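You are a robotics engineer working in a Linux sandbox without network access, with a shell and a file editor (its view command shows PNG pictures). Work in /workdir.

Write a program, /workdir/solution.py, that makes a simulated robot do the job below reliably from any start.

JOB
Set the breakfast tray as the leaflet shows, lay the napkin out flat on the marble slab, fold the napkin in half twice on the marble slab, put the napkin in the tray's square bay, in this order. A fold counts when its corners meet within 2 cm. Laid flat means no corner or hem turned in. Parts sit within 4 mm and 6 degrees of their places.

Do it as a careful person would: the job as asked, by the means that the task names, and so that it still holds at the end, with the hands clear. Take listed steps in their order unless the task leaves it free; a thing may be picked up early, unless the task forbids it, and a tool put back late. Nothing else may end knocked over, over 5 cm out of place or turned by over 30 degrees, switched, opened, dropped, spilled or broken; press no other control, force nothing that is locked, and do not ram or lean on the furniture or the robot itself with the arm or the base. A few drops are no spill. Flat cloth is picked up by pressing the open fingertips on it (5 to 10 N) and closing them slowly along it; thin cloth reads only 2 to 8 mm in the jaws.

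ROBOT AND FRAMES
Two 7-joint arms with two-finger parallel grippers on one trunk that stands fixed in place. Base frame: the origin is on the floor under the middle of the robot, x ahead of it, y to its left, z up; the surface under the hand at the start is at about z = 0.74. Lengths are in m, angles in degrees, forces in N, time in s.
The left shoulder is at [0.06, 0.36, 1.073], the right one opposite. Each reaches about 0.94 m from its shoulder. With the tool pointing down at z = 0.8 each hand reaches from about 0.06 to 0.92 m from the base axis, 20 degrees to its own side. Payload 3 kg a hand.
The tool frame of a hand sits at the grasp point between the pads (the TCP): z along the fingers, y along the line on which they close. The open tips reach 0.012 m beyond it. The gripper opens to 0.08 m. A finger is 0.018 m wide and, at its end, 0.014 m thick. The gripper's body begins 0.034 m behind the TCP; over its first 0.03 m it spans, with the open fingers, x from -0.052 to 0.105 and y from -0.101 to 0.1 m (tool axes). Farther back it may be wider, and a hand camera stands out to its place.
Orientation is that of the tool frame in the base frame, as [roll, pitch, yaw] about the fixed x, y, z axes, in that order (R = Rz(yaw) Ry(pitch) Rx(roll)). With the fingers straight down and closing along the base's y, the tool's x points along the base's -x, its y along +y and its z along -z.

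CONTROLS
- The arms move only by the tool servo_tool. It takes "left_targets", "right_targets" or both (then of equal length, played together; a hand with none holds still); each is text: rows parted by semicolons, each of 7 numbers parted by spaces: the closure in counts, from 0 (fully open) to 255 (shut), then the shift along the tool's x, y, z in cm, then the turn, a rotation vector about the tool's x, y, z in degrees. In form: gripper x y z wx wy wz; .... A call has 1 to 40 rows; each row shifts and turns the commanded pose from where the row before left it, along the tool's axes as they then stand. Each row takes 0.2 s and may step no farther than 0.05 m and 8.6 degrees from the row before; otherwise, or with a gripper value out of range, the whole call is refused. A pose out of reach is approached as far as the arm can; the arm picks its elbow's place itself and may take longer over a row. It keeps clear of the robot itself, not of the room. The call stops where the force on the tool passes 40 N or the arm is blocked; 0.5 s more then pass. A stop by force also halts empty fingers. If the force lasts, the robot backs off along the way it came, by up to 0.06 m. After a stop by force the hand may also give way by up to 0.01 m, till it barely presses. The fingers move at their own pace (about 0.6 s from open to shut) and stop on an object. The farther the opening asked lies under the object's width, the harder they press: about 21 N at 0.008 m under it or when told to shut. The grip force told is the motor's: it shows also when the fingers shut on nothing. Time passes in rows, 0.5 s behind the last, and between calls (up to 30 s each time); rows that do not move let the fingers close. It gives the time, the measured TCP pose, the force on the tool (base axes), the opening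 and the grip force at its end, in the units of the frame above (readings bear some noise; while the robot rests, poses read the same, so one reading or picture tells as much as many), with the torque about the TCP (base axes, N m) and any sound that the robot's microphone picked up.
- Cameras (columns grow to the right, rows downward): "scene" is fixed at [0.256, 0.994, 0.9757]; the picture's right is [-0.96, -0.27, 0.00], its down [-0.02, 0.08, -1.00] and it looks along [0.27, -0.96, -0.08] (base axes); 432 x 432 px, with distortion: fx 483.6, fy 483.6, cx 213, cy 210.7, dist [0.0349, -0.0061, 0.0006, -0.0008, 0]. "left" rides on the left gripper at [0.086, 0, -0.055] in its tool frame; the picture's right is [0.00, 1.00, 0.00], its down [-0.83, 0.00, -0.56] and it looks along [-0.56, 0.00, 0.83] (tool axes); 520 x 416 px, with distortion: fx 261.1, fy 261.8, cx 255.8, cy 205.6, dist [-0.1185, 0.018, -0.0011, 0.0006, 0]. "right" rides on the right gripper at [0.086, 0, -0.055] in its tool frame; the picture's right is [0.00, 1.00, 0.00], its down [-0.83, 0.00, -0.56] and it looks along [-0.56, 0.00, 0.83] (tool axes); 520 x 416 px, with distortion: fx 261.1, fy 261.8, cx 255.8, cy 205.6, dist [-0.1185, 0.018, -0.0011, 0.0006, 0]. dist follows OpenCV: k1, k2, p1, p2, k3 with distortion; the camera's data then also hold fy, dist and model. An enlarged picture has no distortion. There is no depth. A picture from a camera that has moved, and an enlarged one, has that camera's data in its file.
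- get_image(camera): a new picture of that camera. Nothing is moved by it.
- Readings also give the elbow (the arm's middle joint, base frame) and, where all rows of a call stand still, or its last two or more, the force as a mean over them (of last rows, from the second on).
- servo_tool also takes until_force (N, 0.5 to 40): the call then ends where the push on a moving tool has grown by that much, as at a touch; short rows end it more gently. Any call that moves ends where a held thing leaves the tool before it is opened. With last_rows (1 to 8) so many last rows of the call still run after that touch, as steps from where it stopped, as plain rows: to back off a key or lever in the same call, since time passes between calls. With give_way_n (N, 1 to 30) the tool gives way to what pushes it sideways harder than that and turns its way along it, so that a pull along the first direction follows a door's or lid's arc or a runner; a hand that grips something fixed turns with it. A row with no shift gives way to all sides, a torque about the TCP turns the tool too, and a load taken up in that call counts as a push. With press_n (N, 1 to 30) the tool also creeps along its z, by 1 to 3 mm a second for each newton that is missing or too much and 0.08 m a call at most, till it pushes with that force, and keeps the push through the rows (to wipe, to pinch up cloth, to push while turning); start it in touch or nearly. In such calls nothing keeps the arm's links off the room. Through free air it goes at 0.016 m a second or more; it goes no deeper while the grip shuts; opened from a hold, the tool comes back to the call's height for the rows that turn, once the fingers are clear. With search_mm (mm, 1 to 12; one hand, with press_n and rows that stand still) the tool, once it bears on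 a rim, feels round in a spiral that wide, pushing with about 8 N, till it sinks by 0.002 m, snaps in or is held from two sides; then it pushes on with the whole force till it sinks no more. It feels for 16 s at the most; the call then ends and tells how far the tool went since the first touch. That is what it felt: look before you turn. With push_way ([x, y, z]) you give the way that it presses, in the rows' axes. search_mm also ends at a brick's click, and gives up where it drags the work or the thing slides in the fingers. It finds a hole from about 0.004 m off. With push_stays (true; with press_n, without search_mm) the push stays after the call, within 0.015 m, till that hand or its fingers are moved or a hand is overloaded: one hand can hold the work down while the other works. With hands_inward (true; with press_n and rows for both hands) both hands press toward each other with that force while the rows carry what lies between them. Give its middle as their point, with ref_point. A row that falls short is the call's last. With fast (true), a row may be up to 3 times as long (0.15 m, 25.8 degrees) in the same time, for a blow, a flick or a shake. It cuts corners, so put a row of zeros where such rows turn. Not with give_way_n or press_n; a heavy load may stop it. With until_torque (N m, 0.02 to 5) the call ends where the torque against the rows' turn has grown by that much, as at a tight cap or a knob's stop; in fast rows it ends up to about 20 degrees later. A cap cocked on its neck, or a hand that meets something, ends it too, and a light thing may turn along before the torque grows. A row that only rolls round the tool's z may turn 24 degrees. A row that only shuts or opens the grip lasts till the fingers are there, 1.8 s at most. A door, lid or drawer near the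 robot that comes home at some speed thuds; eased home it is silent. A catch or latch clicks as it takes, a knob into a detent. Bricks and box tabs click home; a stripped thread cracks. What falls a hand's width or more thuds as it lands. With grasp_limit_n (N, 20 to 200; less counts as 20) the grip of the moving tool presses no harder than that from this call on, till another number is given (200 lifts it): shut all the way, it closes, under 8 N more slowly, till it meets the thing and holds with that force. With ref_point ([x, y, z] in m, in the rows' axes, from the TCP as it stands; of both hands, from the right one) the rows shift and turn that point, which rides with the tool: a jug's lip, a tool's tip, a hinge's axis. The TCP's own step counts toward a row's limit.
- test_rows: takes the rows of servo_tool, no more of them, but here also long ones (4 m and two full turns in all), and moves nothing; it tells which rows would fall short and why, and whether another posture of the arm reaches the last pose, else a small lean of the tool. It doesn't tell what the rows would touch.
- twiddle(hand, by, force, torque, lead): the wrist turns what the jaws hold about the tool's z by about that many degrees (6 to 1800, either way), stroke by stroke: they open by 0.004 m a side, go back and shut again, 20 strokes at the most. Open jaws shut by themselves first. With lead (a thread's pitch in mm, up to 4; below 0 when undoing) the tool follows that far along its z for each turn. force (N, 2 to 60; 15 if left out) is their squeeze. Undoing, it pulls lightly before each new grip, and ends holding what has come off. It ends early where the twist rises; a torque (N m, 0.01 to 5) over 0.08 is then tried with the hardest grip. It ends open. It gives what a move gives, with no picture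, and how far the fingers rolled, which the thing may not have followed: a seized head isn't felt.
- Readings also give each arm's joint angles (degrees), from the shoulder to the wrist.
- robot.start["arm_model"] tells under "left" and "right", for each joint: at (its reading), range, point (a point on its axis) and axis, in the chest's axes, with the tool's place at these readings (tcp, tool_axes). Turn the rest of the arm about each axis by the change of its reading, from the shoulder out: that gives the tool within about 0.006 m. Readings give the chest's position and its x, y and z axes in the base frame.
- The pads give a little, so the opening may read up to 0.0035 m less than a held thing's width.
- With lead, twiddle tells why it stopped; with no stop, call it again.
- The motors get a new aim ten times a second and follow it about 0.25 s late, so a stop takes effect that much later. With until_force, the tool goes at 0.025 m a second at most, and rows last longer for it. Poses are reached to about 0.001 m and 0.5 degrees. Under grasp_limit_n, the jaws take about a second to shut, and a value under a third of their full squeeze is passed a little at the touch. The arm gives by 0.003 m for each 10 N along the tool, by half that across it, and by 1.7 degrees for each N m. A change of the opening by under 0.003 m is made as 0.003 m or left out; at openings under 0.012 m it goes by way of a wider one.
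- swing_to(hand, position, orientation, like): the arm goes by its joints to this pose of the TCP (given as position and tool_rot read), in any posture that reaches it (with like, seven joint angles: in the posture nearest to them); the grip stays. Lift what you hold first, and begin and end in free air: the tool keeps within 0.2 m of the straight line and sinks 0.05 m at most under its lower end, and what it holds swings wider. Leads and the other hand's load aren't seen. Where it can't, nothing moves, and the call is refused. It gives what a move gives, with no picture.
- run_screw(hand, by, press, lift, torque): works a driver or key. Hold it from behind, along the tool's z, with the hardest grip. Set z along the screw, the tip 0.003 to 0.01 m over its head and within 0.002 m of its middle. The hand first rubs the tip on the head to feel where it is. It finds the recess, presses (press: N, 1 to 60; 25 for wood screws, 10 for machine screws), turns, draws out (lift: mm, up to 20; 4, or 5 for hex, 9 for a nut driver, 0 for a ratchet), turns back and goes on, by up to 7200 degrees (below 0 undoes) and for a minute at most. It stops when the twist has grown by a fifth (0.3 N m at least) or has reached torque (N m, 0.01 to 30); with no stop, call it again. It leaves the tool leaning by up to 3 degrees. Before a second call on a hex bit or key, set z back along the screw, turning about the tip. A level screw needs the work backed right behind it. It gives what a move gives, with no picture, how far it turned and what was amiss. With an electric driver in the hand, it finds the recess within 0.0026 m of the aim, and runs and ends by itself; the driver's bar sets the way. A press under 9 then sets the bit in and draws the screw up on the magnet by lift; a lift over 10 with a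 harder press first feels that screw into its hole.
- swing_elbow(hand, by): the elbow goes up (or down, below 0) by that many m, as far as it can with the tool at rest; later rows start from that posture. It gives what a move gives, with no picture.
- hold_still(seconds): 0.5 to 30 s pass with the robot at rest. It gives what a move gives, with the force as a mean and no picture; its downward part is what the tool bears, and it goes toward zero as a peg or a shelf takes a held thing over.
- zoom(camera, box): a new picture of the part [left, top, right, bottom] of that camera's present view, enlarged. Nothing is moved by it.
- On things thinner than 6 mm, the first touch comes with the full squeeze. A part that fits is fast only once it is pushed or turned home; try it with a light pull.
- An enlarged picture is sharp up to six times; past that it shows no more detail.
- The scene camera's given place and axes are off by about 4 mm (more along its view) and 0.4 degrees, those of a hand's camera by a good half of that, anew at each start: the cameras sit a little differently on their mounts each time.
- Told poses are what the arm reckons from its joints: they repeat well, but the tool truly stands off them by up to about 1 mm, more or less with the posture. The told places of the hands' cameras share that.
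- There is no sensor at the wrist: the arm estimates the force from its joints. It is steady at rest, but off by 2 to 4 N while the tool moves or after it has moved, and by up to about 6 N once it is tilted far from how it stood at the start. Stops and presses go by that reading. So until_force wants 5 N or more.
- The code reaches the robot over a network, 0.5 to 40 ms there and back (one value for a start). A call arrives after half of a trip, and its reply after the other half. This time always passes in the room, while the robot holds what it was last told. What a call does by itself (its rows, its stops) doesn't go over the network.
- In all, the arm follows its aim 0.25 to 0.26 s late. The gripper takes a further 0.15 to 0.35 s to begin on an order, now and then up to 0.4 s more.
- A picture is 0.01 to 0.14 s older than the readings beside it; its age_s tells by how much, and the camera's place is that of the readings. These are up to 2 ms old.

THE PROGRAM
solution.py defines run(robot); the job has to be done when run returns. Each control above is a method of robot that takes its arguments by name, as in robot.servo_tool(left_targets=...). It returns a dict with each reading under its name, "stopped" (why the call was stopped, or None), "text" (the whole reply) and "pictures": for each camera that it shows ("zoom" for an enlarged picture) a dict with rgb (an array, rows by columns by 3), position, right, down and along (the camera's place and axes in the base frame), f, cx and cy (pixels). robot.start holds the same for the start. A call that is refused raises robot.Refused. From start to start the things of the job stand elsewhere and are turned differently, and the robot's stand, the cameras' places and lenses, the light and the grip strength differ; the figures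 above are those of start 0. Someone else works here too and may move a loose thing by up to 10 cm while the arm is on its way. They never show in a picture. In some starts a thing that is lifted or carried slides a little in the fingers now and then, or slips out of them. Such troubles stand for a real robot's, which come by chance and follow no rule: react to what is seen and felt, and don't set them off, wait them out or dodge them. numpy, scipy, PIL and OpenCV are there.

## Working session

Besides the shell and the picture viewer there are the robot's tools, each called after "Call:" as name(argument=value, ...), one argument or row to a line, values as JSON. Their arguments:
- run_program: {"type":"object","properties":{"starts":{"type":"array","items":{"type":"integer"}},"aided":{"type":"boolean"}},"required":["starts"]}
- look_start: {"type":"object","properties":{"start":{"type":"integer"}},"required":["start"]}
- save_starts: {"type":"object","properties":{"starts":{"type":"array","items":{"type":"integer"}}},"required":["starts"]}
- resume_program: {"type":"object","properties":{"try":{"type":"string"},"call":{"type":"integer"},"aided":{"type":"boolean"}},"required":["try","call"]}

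Start 0 reads:
clock: 0.0
left_position: [0.5866, 0.2946, 0.9989]
left_tool_rot: [-180.0, 0.1, 179.9]
left_force: [0.0, 0.0, 0.0]
left_torque: [0.0, 0.0, 0.0]
left_grip_width: 0.08
left_gripper_force: 0.1
left_joint angles: [5.6, 2.0, 1.5, 127.4, -0.1, 50.5, 7.1]
left_elbow: [0.1529, 0.349, 1.3859]
right_position: [0.5954, -0.2113, 1.0739]
right_tool_rot: [-180.0, 0.0, -179.9]
right_force: [0.0, 0.0, 0.0]
right_torque: [0.0, 0.0, 0.0]
right_grip_width: 0.08
right_gripper_force: 0.1
right_joint angles: [11.2, 1.3, 4.4, 116.6, -0.1, 62.2, 15.5]
right_elbow: [0.146, -0.3359, 1.3871]
chest position: [-0.0001, 0.0001, 1.0731]
chest axes: [[1.0, 0.0004, 0.0], [-0.0004, 1.0, 0.0], [0.0, 0.0, 1.0]]
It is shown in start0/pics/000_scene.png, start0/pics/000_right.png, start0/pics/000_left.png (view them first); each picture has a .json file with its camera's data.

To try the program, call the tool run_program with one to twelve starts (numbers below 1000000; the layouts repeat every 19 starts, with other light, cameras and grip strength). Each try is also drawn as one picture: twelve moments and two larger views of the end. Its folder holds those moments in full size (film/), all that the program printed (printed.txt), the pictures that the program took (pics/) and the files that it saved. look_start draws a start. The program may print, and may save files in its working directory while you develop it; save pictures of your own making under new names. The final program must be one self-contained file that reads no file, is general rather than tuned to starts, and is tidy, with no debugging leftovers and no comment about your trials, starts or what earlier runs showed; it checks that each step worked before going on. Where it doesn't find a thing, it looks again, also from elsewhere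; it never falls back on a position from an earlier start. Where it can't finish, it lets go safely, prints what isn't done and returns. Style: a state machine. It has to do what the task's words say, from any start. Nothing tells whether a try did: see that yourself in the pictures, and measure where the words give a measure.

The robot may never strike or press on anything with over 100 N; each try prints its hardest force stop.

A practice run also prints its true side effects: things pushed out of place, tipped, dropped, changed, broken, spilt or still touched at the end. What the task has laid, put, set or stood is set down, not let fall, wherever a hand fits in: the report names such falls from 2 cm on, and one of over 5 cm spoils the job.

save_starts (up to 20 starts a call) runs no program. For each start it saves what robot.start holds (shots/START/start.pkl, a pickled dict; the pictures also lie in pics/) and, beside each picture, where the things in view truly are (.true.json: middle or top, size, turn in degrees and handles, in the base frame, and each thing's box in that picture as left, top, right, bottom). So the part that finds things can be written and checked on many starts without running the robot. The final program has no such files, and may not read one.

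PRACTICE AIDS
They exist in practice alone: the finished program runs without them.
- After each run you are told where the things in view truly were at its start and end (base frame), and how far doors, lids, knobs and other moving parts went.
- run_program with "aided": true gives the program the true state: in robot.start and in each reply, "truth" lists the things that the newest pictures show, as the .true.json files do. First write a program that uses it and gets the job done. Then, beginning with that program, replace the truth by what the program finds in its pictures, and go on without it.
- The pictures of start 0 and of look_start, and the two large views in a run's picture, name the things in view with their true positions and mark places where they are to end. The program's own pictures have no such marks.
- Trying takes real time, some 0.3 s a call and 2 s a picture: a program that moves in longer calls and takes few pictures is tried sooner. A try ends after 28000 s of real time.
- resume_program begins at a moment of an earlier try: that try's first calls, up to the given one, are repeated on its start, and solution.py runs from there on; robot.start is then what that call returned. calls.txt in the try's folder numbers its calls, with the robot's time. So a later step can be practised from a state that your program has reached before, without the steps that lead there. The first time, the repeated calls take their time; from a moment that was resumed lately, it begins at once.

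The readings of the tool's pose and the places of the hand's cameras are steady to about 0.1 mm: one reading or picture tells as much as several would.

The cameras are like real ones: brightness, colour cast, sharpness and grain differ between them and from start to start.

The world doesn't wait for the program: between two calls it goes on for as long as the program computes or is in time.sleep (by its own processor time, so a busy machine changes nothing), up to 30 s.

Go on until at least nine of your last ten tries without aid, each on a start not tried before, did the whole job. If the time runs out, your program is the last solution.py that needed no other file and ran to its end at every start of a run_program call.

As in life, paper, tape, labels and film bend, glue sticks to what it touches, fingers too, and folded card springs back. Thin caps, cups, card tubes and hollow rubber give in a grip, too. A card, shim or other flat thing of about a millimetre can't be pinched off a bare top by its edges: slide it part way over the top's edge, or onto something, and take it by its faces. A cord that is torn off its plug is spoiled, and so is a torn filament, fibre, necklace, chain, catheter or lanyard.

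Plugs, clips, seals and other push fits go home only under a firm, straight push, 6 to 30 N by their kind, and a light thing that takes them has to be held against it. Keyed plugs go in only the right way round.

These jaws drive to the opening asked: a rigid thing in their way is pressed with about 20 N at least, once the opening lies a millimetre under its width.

```bash
cd /workdir; ls -laR . | head -50; cat start0/pics/*.json; nproc; free -g; python3 -V; pip list 2>/dev/null
```

```text
.:
total 16
drwxr-xr-x  4 agent agent 4096 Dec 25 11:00 .
drwxr-xr-x 22 root  root  4096 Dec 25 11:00 ..
drwxr-xr-x  2 agent agent 4096 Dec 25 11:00 pics
drwxr-xr-x  3 agent agent 4096 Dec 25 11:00 start0

./pics:
total 8
drwxr-xr-x 2 agent agent 4096 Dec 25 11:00 .
drwxr-xr-x 4 agent agent 4096 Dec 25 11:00 ..

./start0:
total 12
drwxr-xr-x 3 agent agent 4096 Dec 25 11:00 .
drwxr-xr-x 4 agent agent 4096 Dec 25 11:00 ..
drwxr-xr-x 2 agent agent 4096 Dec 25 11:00 pics

./start0/pics:
total 956
drwxr-xr-x 2 agent agent   4096 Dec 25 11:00 .
drwxr-xr-x 3 agent agent   4096 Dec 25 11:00 ..
-rw-r--r-- 1 agent agent    270 Jan  1  1970 000_left.json
-rw-r--r-- 1 agent agent 315697 Jan  1  1970 000_left.png
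-rw-r--r-- 1 agent agent    273 Jan  1  1970 000_right.json
-rw-r--r-- 1 agent agent 317867 Jan  1  1970 000_right.png
-rw-r--r-- 1 agent agent    276 Jan  1  1970 000_scene.json
-rw-r--r-- 1 agent agent 317778 Jan  1  1970 000_scene.png
{"position": [0.5011, 0.2953, 1.0527], "right": [0.0033, 1.0, 0.0023], "down": [0.8264, -0.004, 0.5631], "along": [0.5631, -0.0, -0.8264], "f": 261.1, "cx": 255.8, "cy": 205.6, "fy": 261.8, "dist": [-0.1185, 0.018, -0.0011, 0.0006, 0], "model": "radial", "age_s": 0.052}{"position": [0.5108, -0.2104, 1.1281], "right": [0.0007, 1.0, 0.0017], "down": [0.8273, -0.0015, 0.5618], "along": [0.5618, 0.001, -0.8273], "f": 261.1, "cx": 255.8, "cy": 205.6, "fy": 261.8, "dist": [-0.1185, 0.018, -0.0011, 0.0006, 0], "model": "radial", "age_s": 0.035}{"position": [0.256, 0.994, 0.9757], "right": [-0.9624, -0.2717, 0.0], "down": [-0.0221, 0.0784, -0.9967], "along": [0.2708, -0.9592, -0.0815], "f": 483.6, "cx": 213.0, "cy": 210.7, "fy": 483.6, "dist": [0.0349, -0.0061, 0.0006, -0.0008, 0], "model": "radial", "age_s": 0.068}2
               total        used        free      shared  buff/cache   available
Mem:               3           0           3           0           0           3
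Swap:              0           0           0
Python 3.13.15
```

View /workdir/start0/pics/000_scene.png

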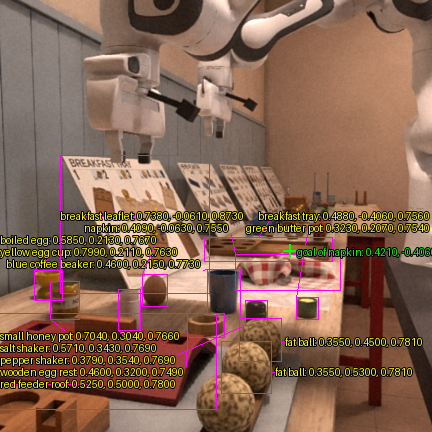

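View /workdir/start0/pics/000_right.png

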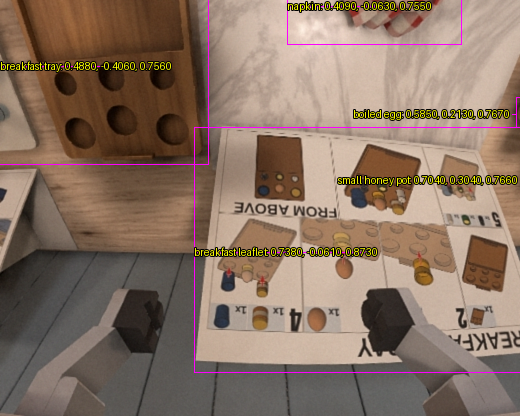

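View /workdir/start0/pics/000_left.png

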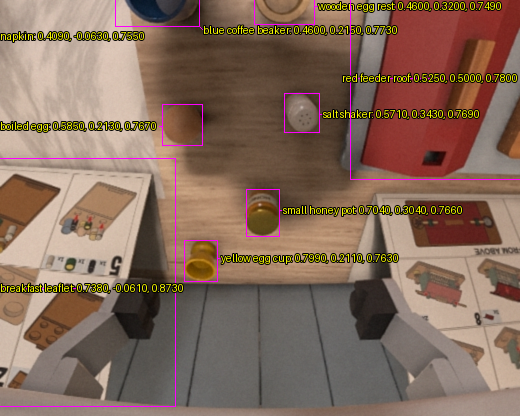

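Call:
save_starts(
  starts=[0,1,2,3,4,5,6,7,8,9,10,11,12,13,14,15,16,17,18],
)

```text
shots/0: start.pkl, pics/000_scene.true.json, pics/000_right.true.json, pics/000_left.true.json
shots/1: start.pkl, pics/000_scene.true.json, pics/000_right.true.json, pics/000_left.true.json
shots/2: start.pkl, pics/000_scene.true.json, pics/000_right.true.json, pics/000_left.true.json
shots/3: start.pkl, pics/000_scene.true.json, pics/000_right.true.json, pics/000_left.true.json
shots/4: start.pkl, pics/000_scene.true.json, pics/000_right.true.json, pics/000_left.true.json
shots/5: start.pkl, pics/000_scene.true.json, pics/000_right.true.json, pics/000_left.true.json
shots/6: start.pkl, pics/000_scene.true.json, pics/000_right.true.json, pics/000_left.true.json
shots/7: start.pkl, pics/000_scene.true.json, pics/000_right.true.json, pics/000_left.true.json
shots/8: start.pkl, pics/000_scene.true.json, pics/000_right.true.json, pics/000_left.true.json
shots/9: start.pkl, pics/000_scene.true.json, pics/000_right.true.json, pics/000_left.true.json
shots/10: start.pkl, pics/000_scene.true.json, pics/000_right.true.json, pics/000_left.true.json
shots/11: start.pkl, pics/000_scene.true.json, pics/000_right.true.json, pics/000_left.true.json
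shots/12: start.pkl, pics/000_scene.true.json, pics/000_right.true.json, pics/000_left.true.json
shots/13: start.pkl, pics/000_scene.true.json, pics/000_right.true.json, pics/000_left.true.json
shots/14: start.pkl, pics/000_scene.true.json, pics/000_right.true.json, pics/000_left.true.json
shots/15: start.pkl, pics/000_scene.true.json, pics/000_right.true.json, pics/000_left.true.json
shots/16: start.pkl, pics/000_scene.true.json, pics/000_right.true.json, pics/000_left.true.json
shots/17: start.pkl, pics/000_scene.true.json, pics/000_right.true.json, pics/000_left.true.json
shots/18: start.pkl, pics/000_scene.true.json, pics/000_right.true.json, pics/000_left.true.json
```

```bash
cd /workdir; ls -R shots/0; for c in scene right left; do cat shots/0/pics/000_$c.true.json; echo; done; python3 -c "
import pickle
d=pickle.load(open('shots/0/start.pkl','rb'))
for k,v in d.items():
    if k=='pictures':
        for c,p in v.items():
            print(c,{a:(b if a!='rgb' else b.shape) for a,b in p.items()})
    else: print(k,repr(v))
"; python3 -c "
import numpy,scipy,cv2,PIL;print(numpy.__version__,scipy.__version__,cv2.__version__,PIL.__version__)
import importlib.metadata as m
print([d.name for d in m.distributions()])"
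```

```text
shots/0:
pics
start.pkl

shots/0/pics:
000_left.json
000_left.png
000_left.true.json
000_right.json
000_right.png
000_right.true.json
000_scene.json
000_scene.png
000_scene.true.json
{"time_s": 0.0, "things": [{"name": "blue coffee beaker", "centre": [0.46, 0.215, 0.773], "size": [0.055, 0.055, 0.066], "yaw": 96.0, "tilt": 0, "foot_top_z": [0.74, 0.806], "box": [207, 269, 240, 315]}, {"name": "small honey pot", "centre": [0.704, 0.304, 0.766], "size": [0.044, 0.044, 0.052], "yaw": 170.0, "tilt": 0, "foot_top_z": [0.74, 0.792], "box": [50, 281, 79, 319]}, {"name": "yellow egg cup", "centre": [0.799, 0.211, 0.763], "size": [0.049, 0.049, 0.046], "yaw": -121.0, "tilt": 0, "foot_top_z": [0.74, 0.786], "box": [34, 270, 62, 300]}, {"name": "boiled egg", "centre": [0.585, 0.213, 0.767], "size": [0.042, 0.042, 0.054], "yaw": -59.0, "tilt": 0, "foot_top_z": [0.74, 0.794], "box": [142, 274, 167, 306]}, {"name": "salt shaker", "centre": [0.571, 0.343, 0.769], "size": [0.03, 0.03, 0.058], "yaw": -16.0, "tilt": 0, "foot_top_z": [0.74, 0.798], "box": [118, 289, 140, 330]}, {"name": "pepper shaker", "centre": [0.379, 0.354, 0.769], "size": [0.03, 0.03, 0.058], "yaw": -150.0, "tilt": 0, "foot_top_z": [0.74, 0.798], "box": [245, 300, 267, 325]}, {"name": "green butter pot", "centre": [0.323, 0.207, 0.754], "size": [0.034, 0.034, 0.028], "yaw": -157.0, "tilt": 0, "foot_top_z": [0.74, 0.768], "box": [296, 297, 318, 319]}, {"name": "napkin", "centre": [0.409, -0.063, 0.755], "corners": [[0.291, -0.11, 0.746], [0.437, -0.183, 0.741], [0.502, -0.023, 0.741], [0.303, 0.031, 0.743]], "top_z": 0.791, "own_corners": [[0.443, -0.031, 0.741], [0.498, -0.092, 0.759], [0.437, -0.183, 0.741], [0.303, 0.031, 0.743]], "lies_open": 0.33, "box": [235, 254, 340, 290]}, {"name": "marble slab",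 "top": [0.495, -0.06, 0.74], "size": [0.45, 0.41], "yaw": 90.0}, {"name": "tray's square bay", "top": [0.421, -0.406, 0.747], "size": [0.206, 0.206], "yaw": -90.0}, {"name": "wooden egg rest", "centre": [0.46, 0.32, 0.749], "size": [0.054, 0.054, 0.018], "yaw": -90.0, "tilt": 0, "foot_top_z": [0.74, 0.758], "box": [187, 313, 224, 337]}, {"name": "red feeder roof", "centre": [0.525, 0.5, 0.78], "size": [0.224, 0.144, 0.056], "yaw": 0.0, "tilt": 0, "foot_top_z": [0.752, 0.808], "box": [-11, 313, 216, 409]}, {"name": "breakfast leaflet", "centre": [0.738, -0.061, 0.873], "size": [0.42, 0.193, 0.265], "yaw": -94.0, "tilt": 0, "foot_top_z": [0.74, 1.005], "box": [60, 155, 209, 293]}, {"name": "fat ball", "centre": [0.355, 0.45, 0.781], "size": [0.049, 0.049, 0.049], "yaw": -90.0, "tilt": 0, "foot_top_z": [0.756, 0.805], "box": [239, 318, 281, 361]}, {"name": "breakfast tray", "centre": [0.488, -0.406, 0.756], "size": [0.222, 0.356, 0.033], "yaw": -90.0, "tilt": 0, "foot_top_z": [0.74, 0.773], "box": [204, 237, 332, 261]}, {"name": "fat ball", "centre": [0.355, 0.53, 0.781], "size": [0.049, 0.049, 0.049], "yaw": -90.0, "tilt": 0, "foot_top_z": [0.756, 0.805], "box": [221, 341, 271, 393]}]}
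{"time_s": 0.0, "things": [{"name": "blue coffee beaker", "centre": [0.46, 0.215, 0.773], "size": [0.055, 0.055, 0.066], "yaw": 96.0, "tilt": 0, "foot_top_z": [0.74, 0.806]}, {"name": "small honey pot", "centre": [0.704, 0.304, 0.766], "size": [0.044, 0.044, 0.052], "yaw": 170.0, "tilt": 0, "foot_top_z": [0.74, 0.792], "box": [521, 165, 535, 192]}, {"name": "yellow egg cup", "centre": [0.799, 0.211, 0.763], "size": [0.049, 0.049, 0.046], "yaw": -121.0, "tilt": 0, "foot_top_z": [0.74, 0.786]}, {"name": "boiled egg", "centre": [0.585, 0.213, 0.767], "size": [0.042, 0.042, 0.054], "yaw": -59.0, "tilt": 0, "foot_top_z": [0.74, 0.794], "box": [516, 97, 533, 127]}, {"name": "salt shaker", "centre": [0.571, 0.343, 0.769], "size": [0.03, 0.03, 0.058], "yaw": -16.0, "tilt": 0, "foot_top_z": [0.74, 0.798]}, {"name": "pepper shaker", "centre": [0.379, 0.354, 0.769], "size": [0.03, 0.03, 0.058], "yaw": -150.0, "tilt": 0, "foot_top_z": [0.74, 0.798]}, {"name": "green butter pot", "centre": [0.323, 0.207, 0.754], "size": [0.034, 0.034, 0.028], "yaw": -157.0, "tilt": 0, "foot_top_z": [0.74, 0.768]}, {"name": "napkin", "centre": [0.409, -0.063, 0.755], "corners": [[0.291, -0.11, 0.746], [0.437, -0.183, 0.741], [0.502, -0.023, 0.741], [0.303, 0.031, 0.743]], "top_z": 0.791, "own_corners": [[0.443, -0.031, 0.741], [0.498, -0.092, 0.759], [0.437, -0.183, 0.741], [0.303, 0.031, 0.743]], "lies_open": 0.33, "box": [287, -30, 461, 44]}, {"name": "marble slab", "top": [0.495, -0.06, 0.74], "size": [0.45, 0.41], "yaw": 90.0}, {"name": "tray's square bay", "top": [0.421, -0.406, 0.747], "size": [0.206, 0.206], "yaw": -90.0}, {"name": "wooden egg rest", "centre": [0.46, 0.32, 0.749], "size": [0.054, 0.054, 0.018], "yaw": -90.0, "tilt": 0, "foot_top_z": [0.74, 0.758]}, {"name": "red feeder roof", "centre":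 [0.525, 0.5, 0.78], "size": [0.224, 0.144, 0.056], "yaw": 0.0, "tilt": 0, "foot_top_z": [0.752, 0.808]}, {"name": "breakfast leaflet", "centre": [0.738, -0.061, 0.873], "size": [0.42, 0.193, 0.265], "yaw": -94.0, "tilt": 0, "foot_top_z": [0.74, 1.005], "box": [194, 127, 534, 372]}, {"name": "fat ball", "centre": [0.355, 0.45, 0.781], "size": [0.049, 0.049, 0.049], "yaw": -90.0, "tilt": 0, "foot_top_z": [0.756, 0.805]}, {"name": "breakfast tray", "centre": [0.488, -0.406, 0.756], "size": [0.222, 0.356, 0.033], "yaw": -90.0, "tilt": 0, "foot_top_z": [0.74, 0.773], "box": [-7, -29, 208, 164]}, {"name": "fat ball", "centre": [0.355, 0.53, 0.781], "size": [0.049, 0.049, 0.049], "yaw": -90.0, "tilt": 0, "foot_top_z": [0.756, 0.805]}]}
{"time_s": 0.0, "things": [{"name": "blue coffee beaker", "centre": [0.46, 0.215, 0.773], "size": [0.055, 0.055, 0.066], "yaw": 96.0, "tilt": 0, "foot_top_z": [0.74, 0.806], "box": [115, -29, 199, 26]}, {"name": "small honey pot", "centre": [0.704, 0.304, 0.766], "size": [0.044, 0.044, 0.052], "yaw": 170.0, "tilt": 0, "foot_top_z": [0.74, 0.792], "box": [246, 189, 279, 236]}, {"name": "yellow egg cup", "centre": [0.799, 0.211, 0.763], "size": [0.049, 0.049, 0.046], "yaw": -121.0, "tilt": 0, "foot_top_z": [0.74, 0.786], "box": [184, 240, 217, 281]}, {"name": "boiled egg", "centre": [0.585, 0.213, 0.767], "size": [0.042, 0.042, 0.054], "yaw": -59.0, "tilt": 0, "foot_top_z": [0.74, 0.794], "box": [162, 104, 202, 145]}, {"name": "salt shaker", "centre": [0.571, 0.343, 0.769], "size": [0.03, 0.03, 0.058], "yaw": -16.0, "tilt": 0, "foot_top_z": [0.74, 0.798], "box": [284, 93, 319, 132]}, {"name": "pepper shaker", "centre": [0.379, 0.354, 0.769], "size": [0.03, 0.03, 0.058], "yaw": -150.0, "tilt": 0, "foot_top_z": [0.74, 0.798]}, {"name": "green butter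 pot", "centre": [0.323, 0.207, 0.754], "size": [0.034, 0.034, 0.028], "yaw": -157.0, "tilt": 0, "foot_top_z": [0.74, 0.768]}, {"name": "napkin", "centre": [0.409, -0.063, 0.755], "corners": [[0.291, -0.11, 0.746], [0.437, -0.183, 0.741], [0.502, -0.023, 0.741], [0.303, 0.031, 0.743]], "top_z": 0.791, "own_corners": [[0.443, -0.031, 0.741], [0.498, -0.092, 0.759], [0.437, -0.183, 0.741], [0.303, 0.031, 0.743]], "lies_open": 0.33, "box": [-15, -8, -3, 60]}, {"name": "marble slab", "top": [0.495, -0.06, 0.74], "size": [0.45, 0.41], "yaw": 90.0}, {"name": "tray's square bay", "top": [0.421, -0.406, 0.747], "size": [0.206, 0.206], "yaw": -90.0}, {"name": "wooden egg rest", "centre": [0.46, 0.32, 0.749], "size": [0.054, 0.054, 0.018], "yaw": -90.0, "tilt": 0, "foot_top_z": [0.74, 0.758], "box": [254, -30, 314, 24]}, {"name": "red feeder roof", "centre": [0.525, 0.5, 0.78], "size": [0.224, 0.144, 0.056], "yaw": 0.0, "tilt": 0, "foot_top_z": [0.752, 0.808], "box": [350, -27, 535, 179]}, {"name": "breakfast leaflet", "centre": [0.738, -0.061, 0.873], "size": [0.42, 0.193, 0.265], "yaw": -94.0, "tilt": 0, "foot_top_z": [0.74, 1.005], "box": [-22, 158, 175, 406]}, {"name": "fat ball", "centre": [0.355, 0.45, 0.781], "size": [0.049, 0.049, 0.049], "yaw": -90.0, "tilt": 0, "foot_top_z": [0.756, 0.805]}, {"name": "breakfast tray", "centre": [0.488, -0.406, 0.756], "size": [0.222, 0.356, 0.033], "yaw": -90.0, "tilt": 0, "foot_top_z": [0.74, 0.773]}, {"name": "fat ball", "centre": [0.355, 0.53, 0.781], "size": [0.049, 0.049, 0.049], "yaw": -90.0, "tilt": 0, "foot_top_z": [0.756, 0.805]}]}
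stopped None
text 'clock: 0.0\nleft_position: [0.5866, 0.2946, 0.9989]\nleft_tool_rot: [-180.0, 0.1, 179.9]\nleft_force: [0.0, 0.0, 0.0]\nleft_torque: [0.0, 0.0, 0.0]\nleft_grip_width: 0.08\nleft_gripper_force: 0.1\nleft_joint angles: [5.6, 2.0, 1.5, 127.4, -0.1, 50.5, 7.1]\nleft_elbow: [0.1529, 0.349, 1.3859]\nright_position: [0.5954, -0.2113, 1.0739]\nright_tool_rot: [-180.0, 0.0, -179.9]\nright_force: [0.0, 0.0, 0.0]\nright_torque: [0.0, 0.0, 0.0]\nright_grip_width: 0.08\nright_gripper_force: 0.1\nright_joint angles: [11.2, 1.3, 4.4, 116.6, -0.1, 62.2, 15.5]\nright_elbow: [0.146, -0.3359, 1.3871]\nchest position: [-0.0001, 0.0001, 1.0731]\nchest axes: [[1.0, 0.0004, 0.0], [-0.0004, 1.0, 0.0], [0.0, 0.0, 1.0]]'
clock 0.0
left_position [0.5866, 0.2946, 0.9989]
left_tool_rot [-180.0, 0.1, 179.9]
left_force [0.0, 0.0, 0.0]
left_torque [0.0, 0.0, 0.0]
left_grip_width 0.08
left_gripper_force 0.1
left_joint angles [5.6, 2.0, 1.5, 127.4, -0.1, 50.5, 7.1]
left_elbow [0.1529, 0.349, 1.3859]
right_position [0.5954, -0.2113, 1.0739]
right_tool_rot [-180.0, 0.0, -179.9]
right_force [0.0, 0.0, 0.0]
right_torque [0.0, 0.0, 0.0]
right_grip_width 0.08
right_gripper_force 0.1
right_joint angles [11.2, 1.3, 4.4, 116.6, -0.1, 62.2, 15.5]
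right_elbow [0.146, -0.3359, 1.3871]
chest position [-0.0001, 0.0001, 1.0731]
chest axes [[1.0, 0.0004, 0.0], [-0.0004, 1.0, 0.0], [0.0, 0.0, 1.0]]
scene {'position': array([0.256 , 0.994 , 0.9757]), 'right': array([-0.9624, -0.2717,  0.    ]), 'down': array([-0.0221,  0.0784, -0.9967]), 'along': array([ 0.2708, -0.9592, -0.0815]), 'f': 483.6, 'cx': 213.0, 'cy': 210.7, 'fy': 483.6, 'dist': array([ 0.0349, -0.0061,  0.0006, -0.0008,  0.    ]), 'model': 'radial', 'age_s': 0.068, 'rgb': (432, 432, 3)}
right {'position': array([ 0.5108, -0.2104,  1.1281]), 'right': array([7.0e-04, 1.0e+00, 1.7e-03]), 'down': array([ 0.8273, -0.0015,  0.5618]), 'along': array([ 0.5618,  0.001 , -0.8273]), 'f': 261.1, 'cx': 255.8, 'cy': 205.6, 'fy': 261.8, 'dist': array([-0.1185,  0.018 , -0.0011,  0.0006,  0.    ]), 'model': 'radial', 'age_s': 0.035, 'rgb': (416, 520, 3)}
left {'position': array([0.5011, 0.2953, 1.0527]), 'right': array([0.0033, 1.    , 0.0023]), 'down': array([ 0.8264, -0.004 ,  0.5631]), 'along': array([ 0.5631, -0.    , -0.8264]), 'f': 261.1, 'cx': 255.8, 'cy': 205.6, 'fy': 261.8, 'dist': array([-0.1185,  0.018 , -0.0011,  0.0006,  0.    ]), 'model': 'radial', 'age_s': 0.052, 'rgb': (416, 520, 3)}
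arm_model {'left': {'at': [5.59, 2.0, 1.52, 127.42, -0.11, 50.51, 7.11], 'range': [[-164.0, 164.0], [-99.0, 99.0], [-164.0, 164.0], [6.0, 174.0], [-164.0, 164.0], [-33.0, 179.0], [-209.0, 119.0]], 'point': [[0.06, 0.36, 0.0], [0.06, 0.36, 0.0], [0.071, 0.3589, 0.3158], [0.1528, 0.3487, 0.3129], [0.4991, 0.3053, 0.1329], [0.4991, 0.3053, 0.1329], [0.5866, 0.2944, 0.026]], 'axis': [[0.0, 0.0, -1.0], [0.0974, 0.9952, 0.0], [-0.0347, 0.0034, -0.9994], [0.1238, 0.9923, -0.0009], [-0.7666, 0.0962, 0.6349], [0.125, 0.9922, 0.0005], [-0.0013, -0.0004, 1.0]], 'slides': [False, False, False, False, False, False, False], 'tcp': [0.5867, 0.2944, -0.074], 'tool_axes': [[-1.0, 0.0013, -0.0013], [0.0013, 1.0, 0.0004], [0.0013, 0.0004, -1.0]]}, 'right': {'at': [11.16, 1.28, 4.4, 116.55, -0.12, 62.16, 15.53], 'range': [[-164.0, 164.0], [-99.0, 99.0], [-164.0, 164.0], [6.0, 174.0], [-164.0, 164.0], [-33.0, 179.0], [-209.0, 119.0]], 'point': [[0.06, -0.36, 0.0], [0.06, -0.36, 0.0], [0.0669, -0.3586, 0.3159], [0.1464, -0.3365, 0.3141], [0.5106, -0.235, 0.2078], [0.5106, -0.235, 0.2078], [0.5954, -0.2113, 0.1008]], 'axis': [[0.0, 0.0, 1.0], [-0.1935, 0.9811, 0.0], [0.0218, 0.0043, 0.9998], [-0.2681, 0.9634, 0.0017], [0.8518, 0.2378, -0.4668], [-0.269, 0.9631, -0.0001], [0.0003, 0.0, -1.0]], 'slides': [False, False, False, False, False, False, False], 'tcp': [0.5954, -0.2113, 0.0008], 'tool_axes': [[-1.0, -0.0012, -0.0003], [-0.0012, 1.0, 0.0], [0.0003, 0.0, -1.0]]}}
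2.3.5 1.16.1 4.12.0 12.3.0
['opencv-python-headless', 'PyOpenGL', 'scipy', 'pillow', 'fsspec', 'numpy', 'absl-py', 'glfw', 'mujoco', 'etils', 'typing_extensions', 'importlib_resources', 'zipp']
```

```bash
cd /workdir; mkdir -p dev view; cat > dev/summ.py <<'E'
import json,pickle,sys
for s in range(19):
    d=pickle.load(open(f'shots/{s}/start.pkl','rb'))
    th={}
    for c in ['scene','right','left']:
        for t in json.load(open(f'shots/{s}/pics/000_{c}.true.json'))['things']:
            th[(t['name'],str(t.get('centre')))]=t
    print('START',s,d['left_position'],d['right_position'],d['chest position'],d['pictures']['scene']['position'])
    for (n,_),t in th.items():
        print('   ',n,t.get('centre',t.get('top')),t.get('size'),t.get('yaw'),t.get('tilt',''),t.get('lies_open',''))
E
python3 dev/summ.py | head -150
```

```text
START 0 [0.5866, 0.2946, 0.9989] [0.5954, -0.2113, 1.0739] [-0.0001, 0.0001, 1.0731] [0.256  0.994  0.9757]
    blue coffee beaker [0.46, 0.215, 0.773] [0.055, 0.055, 0.066] 96.0 0 
    small honey pot [0.704, 0.304, 0.766] [0.044, 0.044, 0.052] 170.0 0 
    yellow egg cup [0.799, 0.211, 0.763] [0.049, 0.049, 0.046] -121.0 0 
    boiled egg [0.585, 0.213, 0.767] [0.042, 0.042, 0.054] -59.0 0 
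    salt shaker [0.571, 0.343, 0.769] [0.03, 0.03, 0.058] -16.0 0 
    pepper shaker [0.379, 0.354, 0.769] [0.03, 0.03, 0.058] -150.0 0 
    green butter pot [0.323, 0.207, 0.754] [0.034, 0.034, 0.028] -157.0 0 
    napkin [0.409, -0.063, 0.755] None None  0.33
    marble slab [0.495, -0.06, 0.74] [0.45, 0.41] 90.0  
    tray's square bay [0.421, -0.406, 0.747] [0.206, 0.206] -90.0  
    wooden egg rest [0.46, 0.32, 0.749] [0.054, 0.054, 0.018] -90.0 0 
    red feeder roof [0.525, 0.5, 0.78] [0.224, 0.144, 0.056] 0.0 0 
    breakfast leaflet [0.738, -0.061, 0.873] [0.42, 0.193, 0.265] -94.0 0 
    fat ball [0.355, 0.45, 0.781] [0.049, 0.049, 0.049] -90.0 0 
    breakfast tray [0.488, -0.406, 0.756] [0.222, 0.356, 0.033] -90.0 0 
    fat ball [0.355, 0.53, 0.781] [0.049, 0.049, 0.049] -90.0 0 
START 1 [0.5327, 0.1392, 1.0348] [0.5916, -0.3086, 1.0067] [-0.0001, -0.0, 1.0731] [-0.0778  0.9024  1.4805]
    blue coffee beaker [0.672, 0.2, 0.773] [0.055, 0.055, 0.066] -5.0 0 
    small honey pot [0.672, 0.307, 0.766] [0.044, 0.044, 0.052] 75.0 0 
    yellow egg cup [0.588, 0.185, 0.763] [0.049, 0.049, 0.046] -89.0 0 
    boiled egg [0.45, 0.362, 0.767] [0.042, 0.042, 0.054] 161.0 0 
    salt shaker [0.512, 0.217, 0.769] [0.03, 0.03, 0.058] 134.0 0 
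    pepper shaker [0.744, 0.307, 0.769] [0.03, 0.03, 0.058] 138.0 0 
    green butter pot [0.451, 0.226, 0.754] [0.034, 0.034, 0.028] -135.0 0 
    napkin [0.537, -0.094, 0.753] None None  0.35
    marble slab [0.595, -0.06, 0.74] [0.45, 0.41] 90.0  
    tray's square bay [0.521, -0.406, 0.747] [0.206, 0.206] -90.0  
    breakfast tray [0.588, -0.406, 0.756] [0.222, 0.356, 0.033] -90.0 0 
    wooden egg rest [0.56, 0.32, 0.749] [0.054, 0.054, 0.018] -90.0 0 
    cork stopper [0.615, -0.603, 0.765] [0.032, 0.032, 0.026] -90.0 0 
    level float [0.54, -0.605, 0.785] [0.02, 0.02, 0.066] -90.0 0 
    breakfast leaflet [0.821, -0.058, 0.873] [0.42, 0.193, 0.265] -88.0 0 
    clear sight tube [0.685, -0.605, 0.774] [0.026, 0.026, 0.045] -90.0 0 
START 2 [0.4791, 0.2129, 1.027] [0.4877, -0.2634, 1.0336] [-0.0003, 0.0001, 1.0731] [-1.0711 -2.4738  2.1125]
    blue coffee beaker [0.672, 0.186, 0.773] [0.055, 0.055, 0.066] 3.0 0 
    small honey pot [0.627, 0.346, 0.766] [0.044, 0.044, 0.052] 31.0 0 
    yellow egg cup [0.807, 0.224, 0.763] [0.049, 0.049, 0.046] 154.0 0 
    boiled egg [0.515, 0.178, 0.767] [0.042, 0.042, 0.054] 150.0 0 
    salt shaker [0.61, 0.202, 0.769] [0.03, 0.03, 0.058] -177.0 0 
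    pepper shaker [0.435, 0.189, 0.769] [0.03, 0.03, 0.058] -88.0 0 
    green butter pot [0.377, 0.278, 0.754] [0.034, 0.034, 0.028] 22.0 0 
    napkin [0.513, -0.109, 0.757] None None  0.31
    marble slab [0.545, -0.06, 0.74] [0.45, 0.41] 90.0  
    tray's square bay [0.471, -0.406, 0.747] [0.206, 0.206] -90.0  
    wooden egg rest [0.51, 0.32, 0.749] [0.054, 0.054, 0.018] -90.0 0 
    breakfast tray [0.538, -0.406, 0.756] [0.222, 0.356, 0.033] -90.0 0 
    fat ball [0.405, 0.45, 0.781] [0.049, 0.049, 0.049] -90.0 0 
    red feeder roof [0.575, 0.5, 0.78] [0.224, 0.144, 0.056] 0.0 0 
    fat ball [0.405, 0.53, 0.781] [0.049, 0.049, 0.049] -90.0 0 
    level float [0.49, -0.605, 0.785] [0.02, 0.02, 0.066] -90.0 0 
START 3 [0.5356, 0.2968, 1.0755] [0.6142, -0.2265, 1.036] [-0.0001, 0.0001, 1.073] [-0.085  -0.0018  1.5109]
    blue coffee beaker [0.788, 0.339, 0.773] [0.055, 0.055, 0.066] 45.0 0 
    small honey pot [0.689, 0.232, 0.766] [0.044, 0.044, 0.052] 94.0 0 
    yellow egg cup [0.587, 0.296, 0.763] [0.049, 0.049, 0.046] -83.0 0 
    boiled egg [0.428, 0.276, 0.767] [0.042, 0.042, 0.054] 45.0 0 
    salt shaker [0.414, 0.415, 0.769] [0.03, 0.03, 0.058] 1.0 0 
    pepper shaker [0.497, 0.419, 0.769] [0.03, 0.03, 0.058] -18.0 0 
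    green butter pot [0.529, 0.227, 0.754] [0.034, 0.034, 0.028] 25.0 0 
    napkin [0.565, 0.051, 0.757] None None  0.33
    marble slab [0.595, -0.01, 0.74] [0.45, 0.41] 90.0  
    tray's square bay [0.521, -0.356, 0.747] [0.206, 0.206] -90.0  
    breakfast tray [0.588, -0.356, 0.756] [0.222, 0.356, 0.033] -90.0 0 
    wooden egg rest [0.56, 0.37, 0.749] [0.054, 0.054, 0.018] -90.0 0 
    fat ball [0.455, 0.5, 0.781] [0.049, 0.049, 0.049] -90.0 0 
    breakfast leaflet [0.854, -0.005, 0.873] [0.42, 0.193, 0.265] -91.0 0 
    red feeder roof [0.625, 0.55, 0.78] [0.224, 0.144, 0.056] 0.0 0 
    fat ball [0.455, 0.58, 0.781] [0.049, 0.049, 0.049] -90.0 0 
START 4 [0.4526, 0.3208, 1.0713] [0.4048, -0.0687, 1.0865] [-0.0, -0.0, 1.0731] [-0.0067  1.087   1.5154]
    blue coffee beaker [0.742, 0.414, 0.773] [0.055, 0.055, 0.066] -73.0 0 
    small honey pot [0.644, 0.435, 0.766] [0.044, 0.044, 0.052] 94.0 0 
    yellow egg cup [0.421, 0.345, 0.763] [0.049, 0.049, 0.046] 30.0 0 
    boiled egg [0.739, 0.501, 0.767] [0.042, 0.042, 0.054] 53.0 0 
    salt shaker [0.387, 0.495, 0.769] [0.03, 0.03, 0.058] -3.0 0 
    pepper shaker [0.602, 0.37, 0.769] [0.03, 0.03, 0.058] 33.0 0 
    green butter pot [0.365, 0.44, 0.754] [0.034, 0.034, 0.028] 70.0 0 
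    napkin [0.522, 0.062, 0.757] None None  0.37
    tray's square bay [0.471, -0.256, 0.747] [0.206, 0.206] -90.0  
    wooden egg rest [0.51, 0.47, 0.749] [0.054, 0.054, 0.018] -90.0 0 
    fat ball [0.405, 0.6, 0.781] [0.049, 0.049, 0.049] -90.0 0 
    breakfast tray [0.538, -0.256, 0.756] [0.222, 0.356, 0.033] -90.0 0 
START 5 [0.469, 0.7137, 0.9834] [0.6087, -0.2664, 1.0556] [-0.0001, 0.0001, 1.0729] [-1.0323 -2.5075  2.0927]
    blue coffee beaker [0.81, 0.248, 0.773] [0.055, 0.055, 0.066] 38.0 0 
    small honey pot [0.751, 0.333, 0.766] [0.044, 0.044, 0.052] -120.0 0 
    yellow egg cup [0.634, 0.227, 0.763] [0.049, 0.049, 0.046] -93.0 0 
    boiled egg [0.71, 0.234, 0.767] [0.042, 0.042, 0.054] -140.0 0 
    salt shaker [0.544, 0.224, 0.769] [0.03, 0.03, 0.058] 178.0 0 
    pepper shaker [0.489, 0.233, 0.769] [0.03, 0.03, 0.058] -145.0 0 
    napkin [0.638, -0.044, 0.756] None None  0.34
    marble slab [0.645, -0.06, 0.74] [0.45, 0.41] 90.0  
    tray's square bay [0.571, -0.406, 0.747] [0.206, 0.206] -90.0  
    short roof peg [0.5, 0.697, 0.767] [0.056, 0.01, 0.01] -90.0 0 
    short roof peg [0.545, 0.697, 0.767] [0.056, 0.01, 0.01] -90.0 0 
    fat ball [0.505, 0.61, 0.781] [0.049, 0.049, 0.049] -90.0 0 
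    fat ball [0.505, 0.53, 0.781] [0.049, 0.049, 0.049] -90.0 0 
    joinery board [0.63, 0.775, 0.759] [0.74, 0.339, 0.038] -90.0 0 
    feeder floor [0.685, 0.775, 0.776] [0.32, 0.16, 0.048] -90.0 0 
    fat ball [0.505, 0.45, 0.781] [0.049, 0.049, 0.049] -90.0 0 
START 6 [0.3424, 0.6708, 1.0802] [0.5721, -0.2284, 1.0633] [-0.0002, 0.0, 1.0731] [0.1967 0.7942 2.0574]
    blue coffee beaker [0.737, 0.303, 0.773] [0.055, 0.055, 0.066] 149.0 0 
    small honey pot [0.827, 0.339, 0.766] [0.044, 0.044, 0.052] 22.0 0 
    yellow egg cup [0.624, 0.276, 0.763] [0.049, 0.049, 0.046] 163.0 0 
    boiled egg [0.533, 0.246, 0.767] [0.042, 0.042, 0.054] 13.0 0 
    salt shaker [0.69, 0.406, 0.769] [0.03, 0.03, 0.058] -18.0 0 
    pepper shaker [0.488, 0.316, 0.769] [0.03, 0.03, 0.058] 83.0 0 
    green butter pot [0.478, 0.37, 0.754] [0.034, 0.034, 0.028] 176.0 0 
    napkin [0.621, -0.012, 0.755] None None  0.4
    marble slab [0.645, -0.01, 0.74] [0.45, 0.41] 90.0  
    tray's square bay [0.571, -0.356, 0.747] [0.206, 0.206] -90.0  
    fat ball [0.505, 0.66, 0.781] [0.049, 0.049, 0.049] -90.0 0 
    fat ball [0.505, 0.58, 0.781] [0.049, 0.049, 0.049] -90.0 0 
    breakfast tray [0.638, -0.356, 0.756] [0.222, 0.356, 0.033] -90.0 0 
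    short roof peg [0.5, 0.747, 0.767] [0.056, 0.01, 0.01] -90.0 0 
    short roof peg [0.545, 0.747, 0.767] [0.056, 0.01, 0.01] -90.0 0 
    fat ball [0.505, 0.5, 0.781] [0.049, 0.049, 0.049] -90.0 0 
START 7 [0.5463, 0.2621, 0.9851] [0.6131, -0.3236, 1.016] [-0.0001, -0.0, 1.0729] [-0.0775 -0.0086  1.5257]
    blue coffee beaker [0.793, 0.245, 0.773] [0.055, 0.055, 0.066] 3.0 0 
    small honey pot [0.454, 0.31, 0.766] [0.044, 0.044, 0.052] 166.0 0 
    yellow egg cup [0.704, 0.205, 0.763] [0.049, 0.049, 0.046] 140.0 0 
    boiled egg [0.671, 0.292, 0.767] [0.042, 0.042, 0.054] -22.0 0 
    salt shaker [0.493, 0.371, 0.769] [0.03, 0.03, 0.058] 16.0 0 
    pepper shaker [0.427, 0.217, 0.769] [0.03, 0.03, 0.058] 45.0 0 
    green butter pot [0.591, 0.216, 0.754] [0.034, 0.034, 0.028] 87.0 0 
    napkin [0.581, -0.077, 0.755] None None  0.36
    marble slab [0.595, -0.06, 0.74] [0.45, 0.41] 90.0  
    tray's square bay [0.521, -0.406, 0.747] [0.206, 0.206] -90.0  
    wooden egg rest [0.56, 0.32, 0.749] [0.054, 0.054, 0.018] -90.0 0 
    breakfast tray [0.588, -0.406, 0.756] [0.222, 0.356, 0.033] -90.0 0 
    fat ball [0.455, 0.45, 0.781] [0.049, 0.049, 0.049] -90.0 0 
    red feeder roof [0.625, 0.5, 0.78] [0.224, 0.144, 0.056] 0.0 0 
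    fat ball [0.455, 0.53, 0.781] [0.049, 0.049, 0.049] -90.0 0 
    cork stopper [0.615, -0.603, 0.765] [0.032, 0.032, 0.026] -90.0 0 
START 8 [0.5677, 0.2833, 1.034] [0.6294, -0.1726, 1.0589] [0.0002, -0.0, 1.073] [-0.76   -2.2736  2.3195]
    blue coffee beaker [0.757, 0.23, 0.773] [0.055, 0.055, 0.066] 67.0 0 
    small honey pot [0.475, 0.257, 0.766] [0.044, 0.044, 0.052] -92.0 0 
    yellow egg cup [0.727, 0.346, 0.763] [0.049, 0.049, 0.046] -162.0 0 
    boiled egg [0.647, 0.236, 0.767] [0.042, 0.042, 0.054] 109.0 0 
    salt shaker [0.576, 0.249, 0.769] [0.03, 0.03, 0.058] 47.0 0 
    pepper shaker [0.534, 0.413, 0.769] [0.03, 0.03, 0.058] -35.0 0 
    green butter pot [0.467, 0.365, 0.754] [0.034, 0.034, 0.028] -56.0 0 
    napkin [0.64, -0.015, 0.755] None None  0.36
    marble slab [0.645, -0.01, 0.74] [0.45, 0.41] 90.0  
    tray's square bay [0.571, -0.356, 0.747] [0.206, 0.206] -90.0  
    wooden egg rest [0.61, 0.37, 0.749] [0.054, 0.054, 0.018] -90.0 0 
    fat ball [0.505, 0.5, 0.781] [0.049, 0.049, 0.049] -90.0 0 
    breakfast tray [0.638, -0.356, 0.756] [0.222, 0.356, 0.033] -90.0 0 
    red feeder roof [0.675, 0.55, 0.78] [0.224, 0.144, 0.056] 0.0 0 
    fat ball [0.505, 0.58, 0.781] [0.049, 0.049, 0.049] -90.0 0 
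    breakfast leaflet [0.93, 0.024, 0.873] [0.42, 0.193, 0.265] -89.0 0 
START 9 [0.5862, 0.1833, 1.0814] [0.4932, -0.205, 0.9949] [0.0, 0.0, 1.073] [-0.089  -0.0107  1.5064]
```

```bash
cd /workdir; python3 -c "
import pickle,cv2,numpy as np
for cam in ['right','left','scene']:
  ims=[pickle.load(open(f'shots/{s}/start.pkl','rb'))['pictures'][cam]['rgb'] for s in range(19)]
  ims.append(ims[0]*0)
  m=np.vstack([np.hstack(ims[i*4:i*4+4]) for i in range(5)])
  cv2.imwrite(f'view/all_{cam}.png',m[...,::-1])
"
```

```text
(no output)
```

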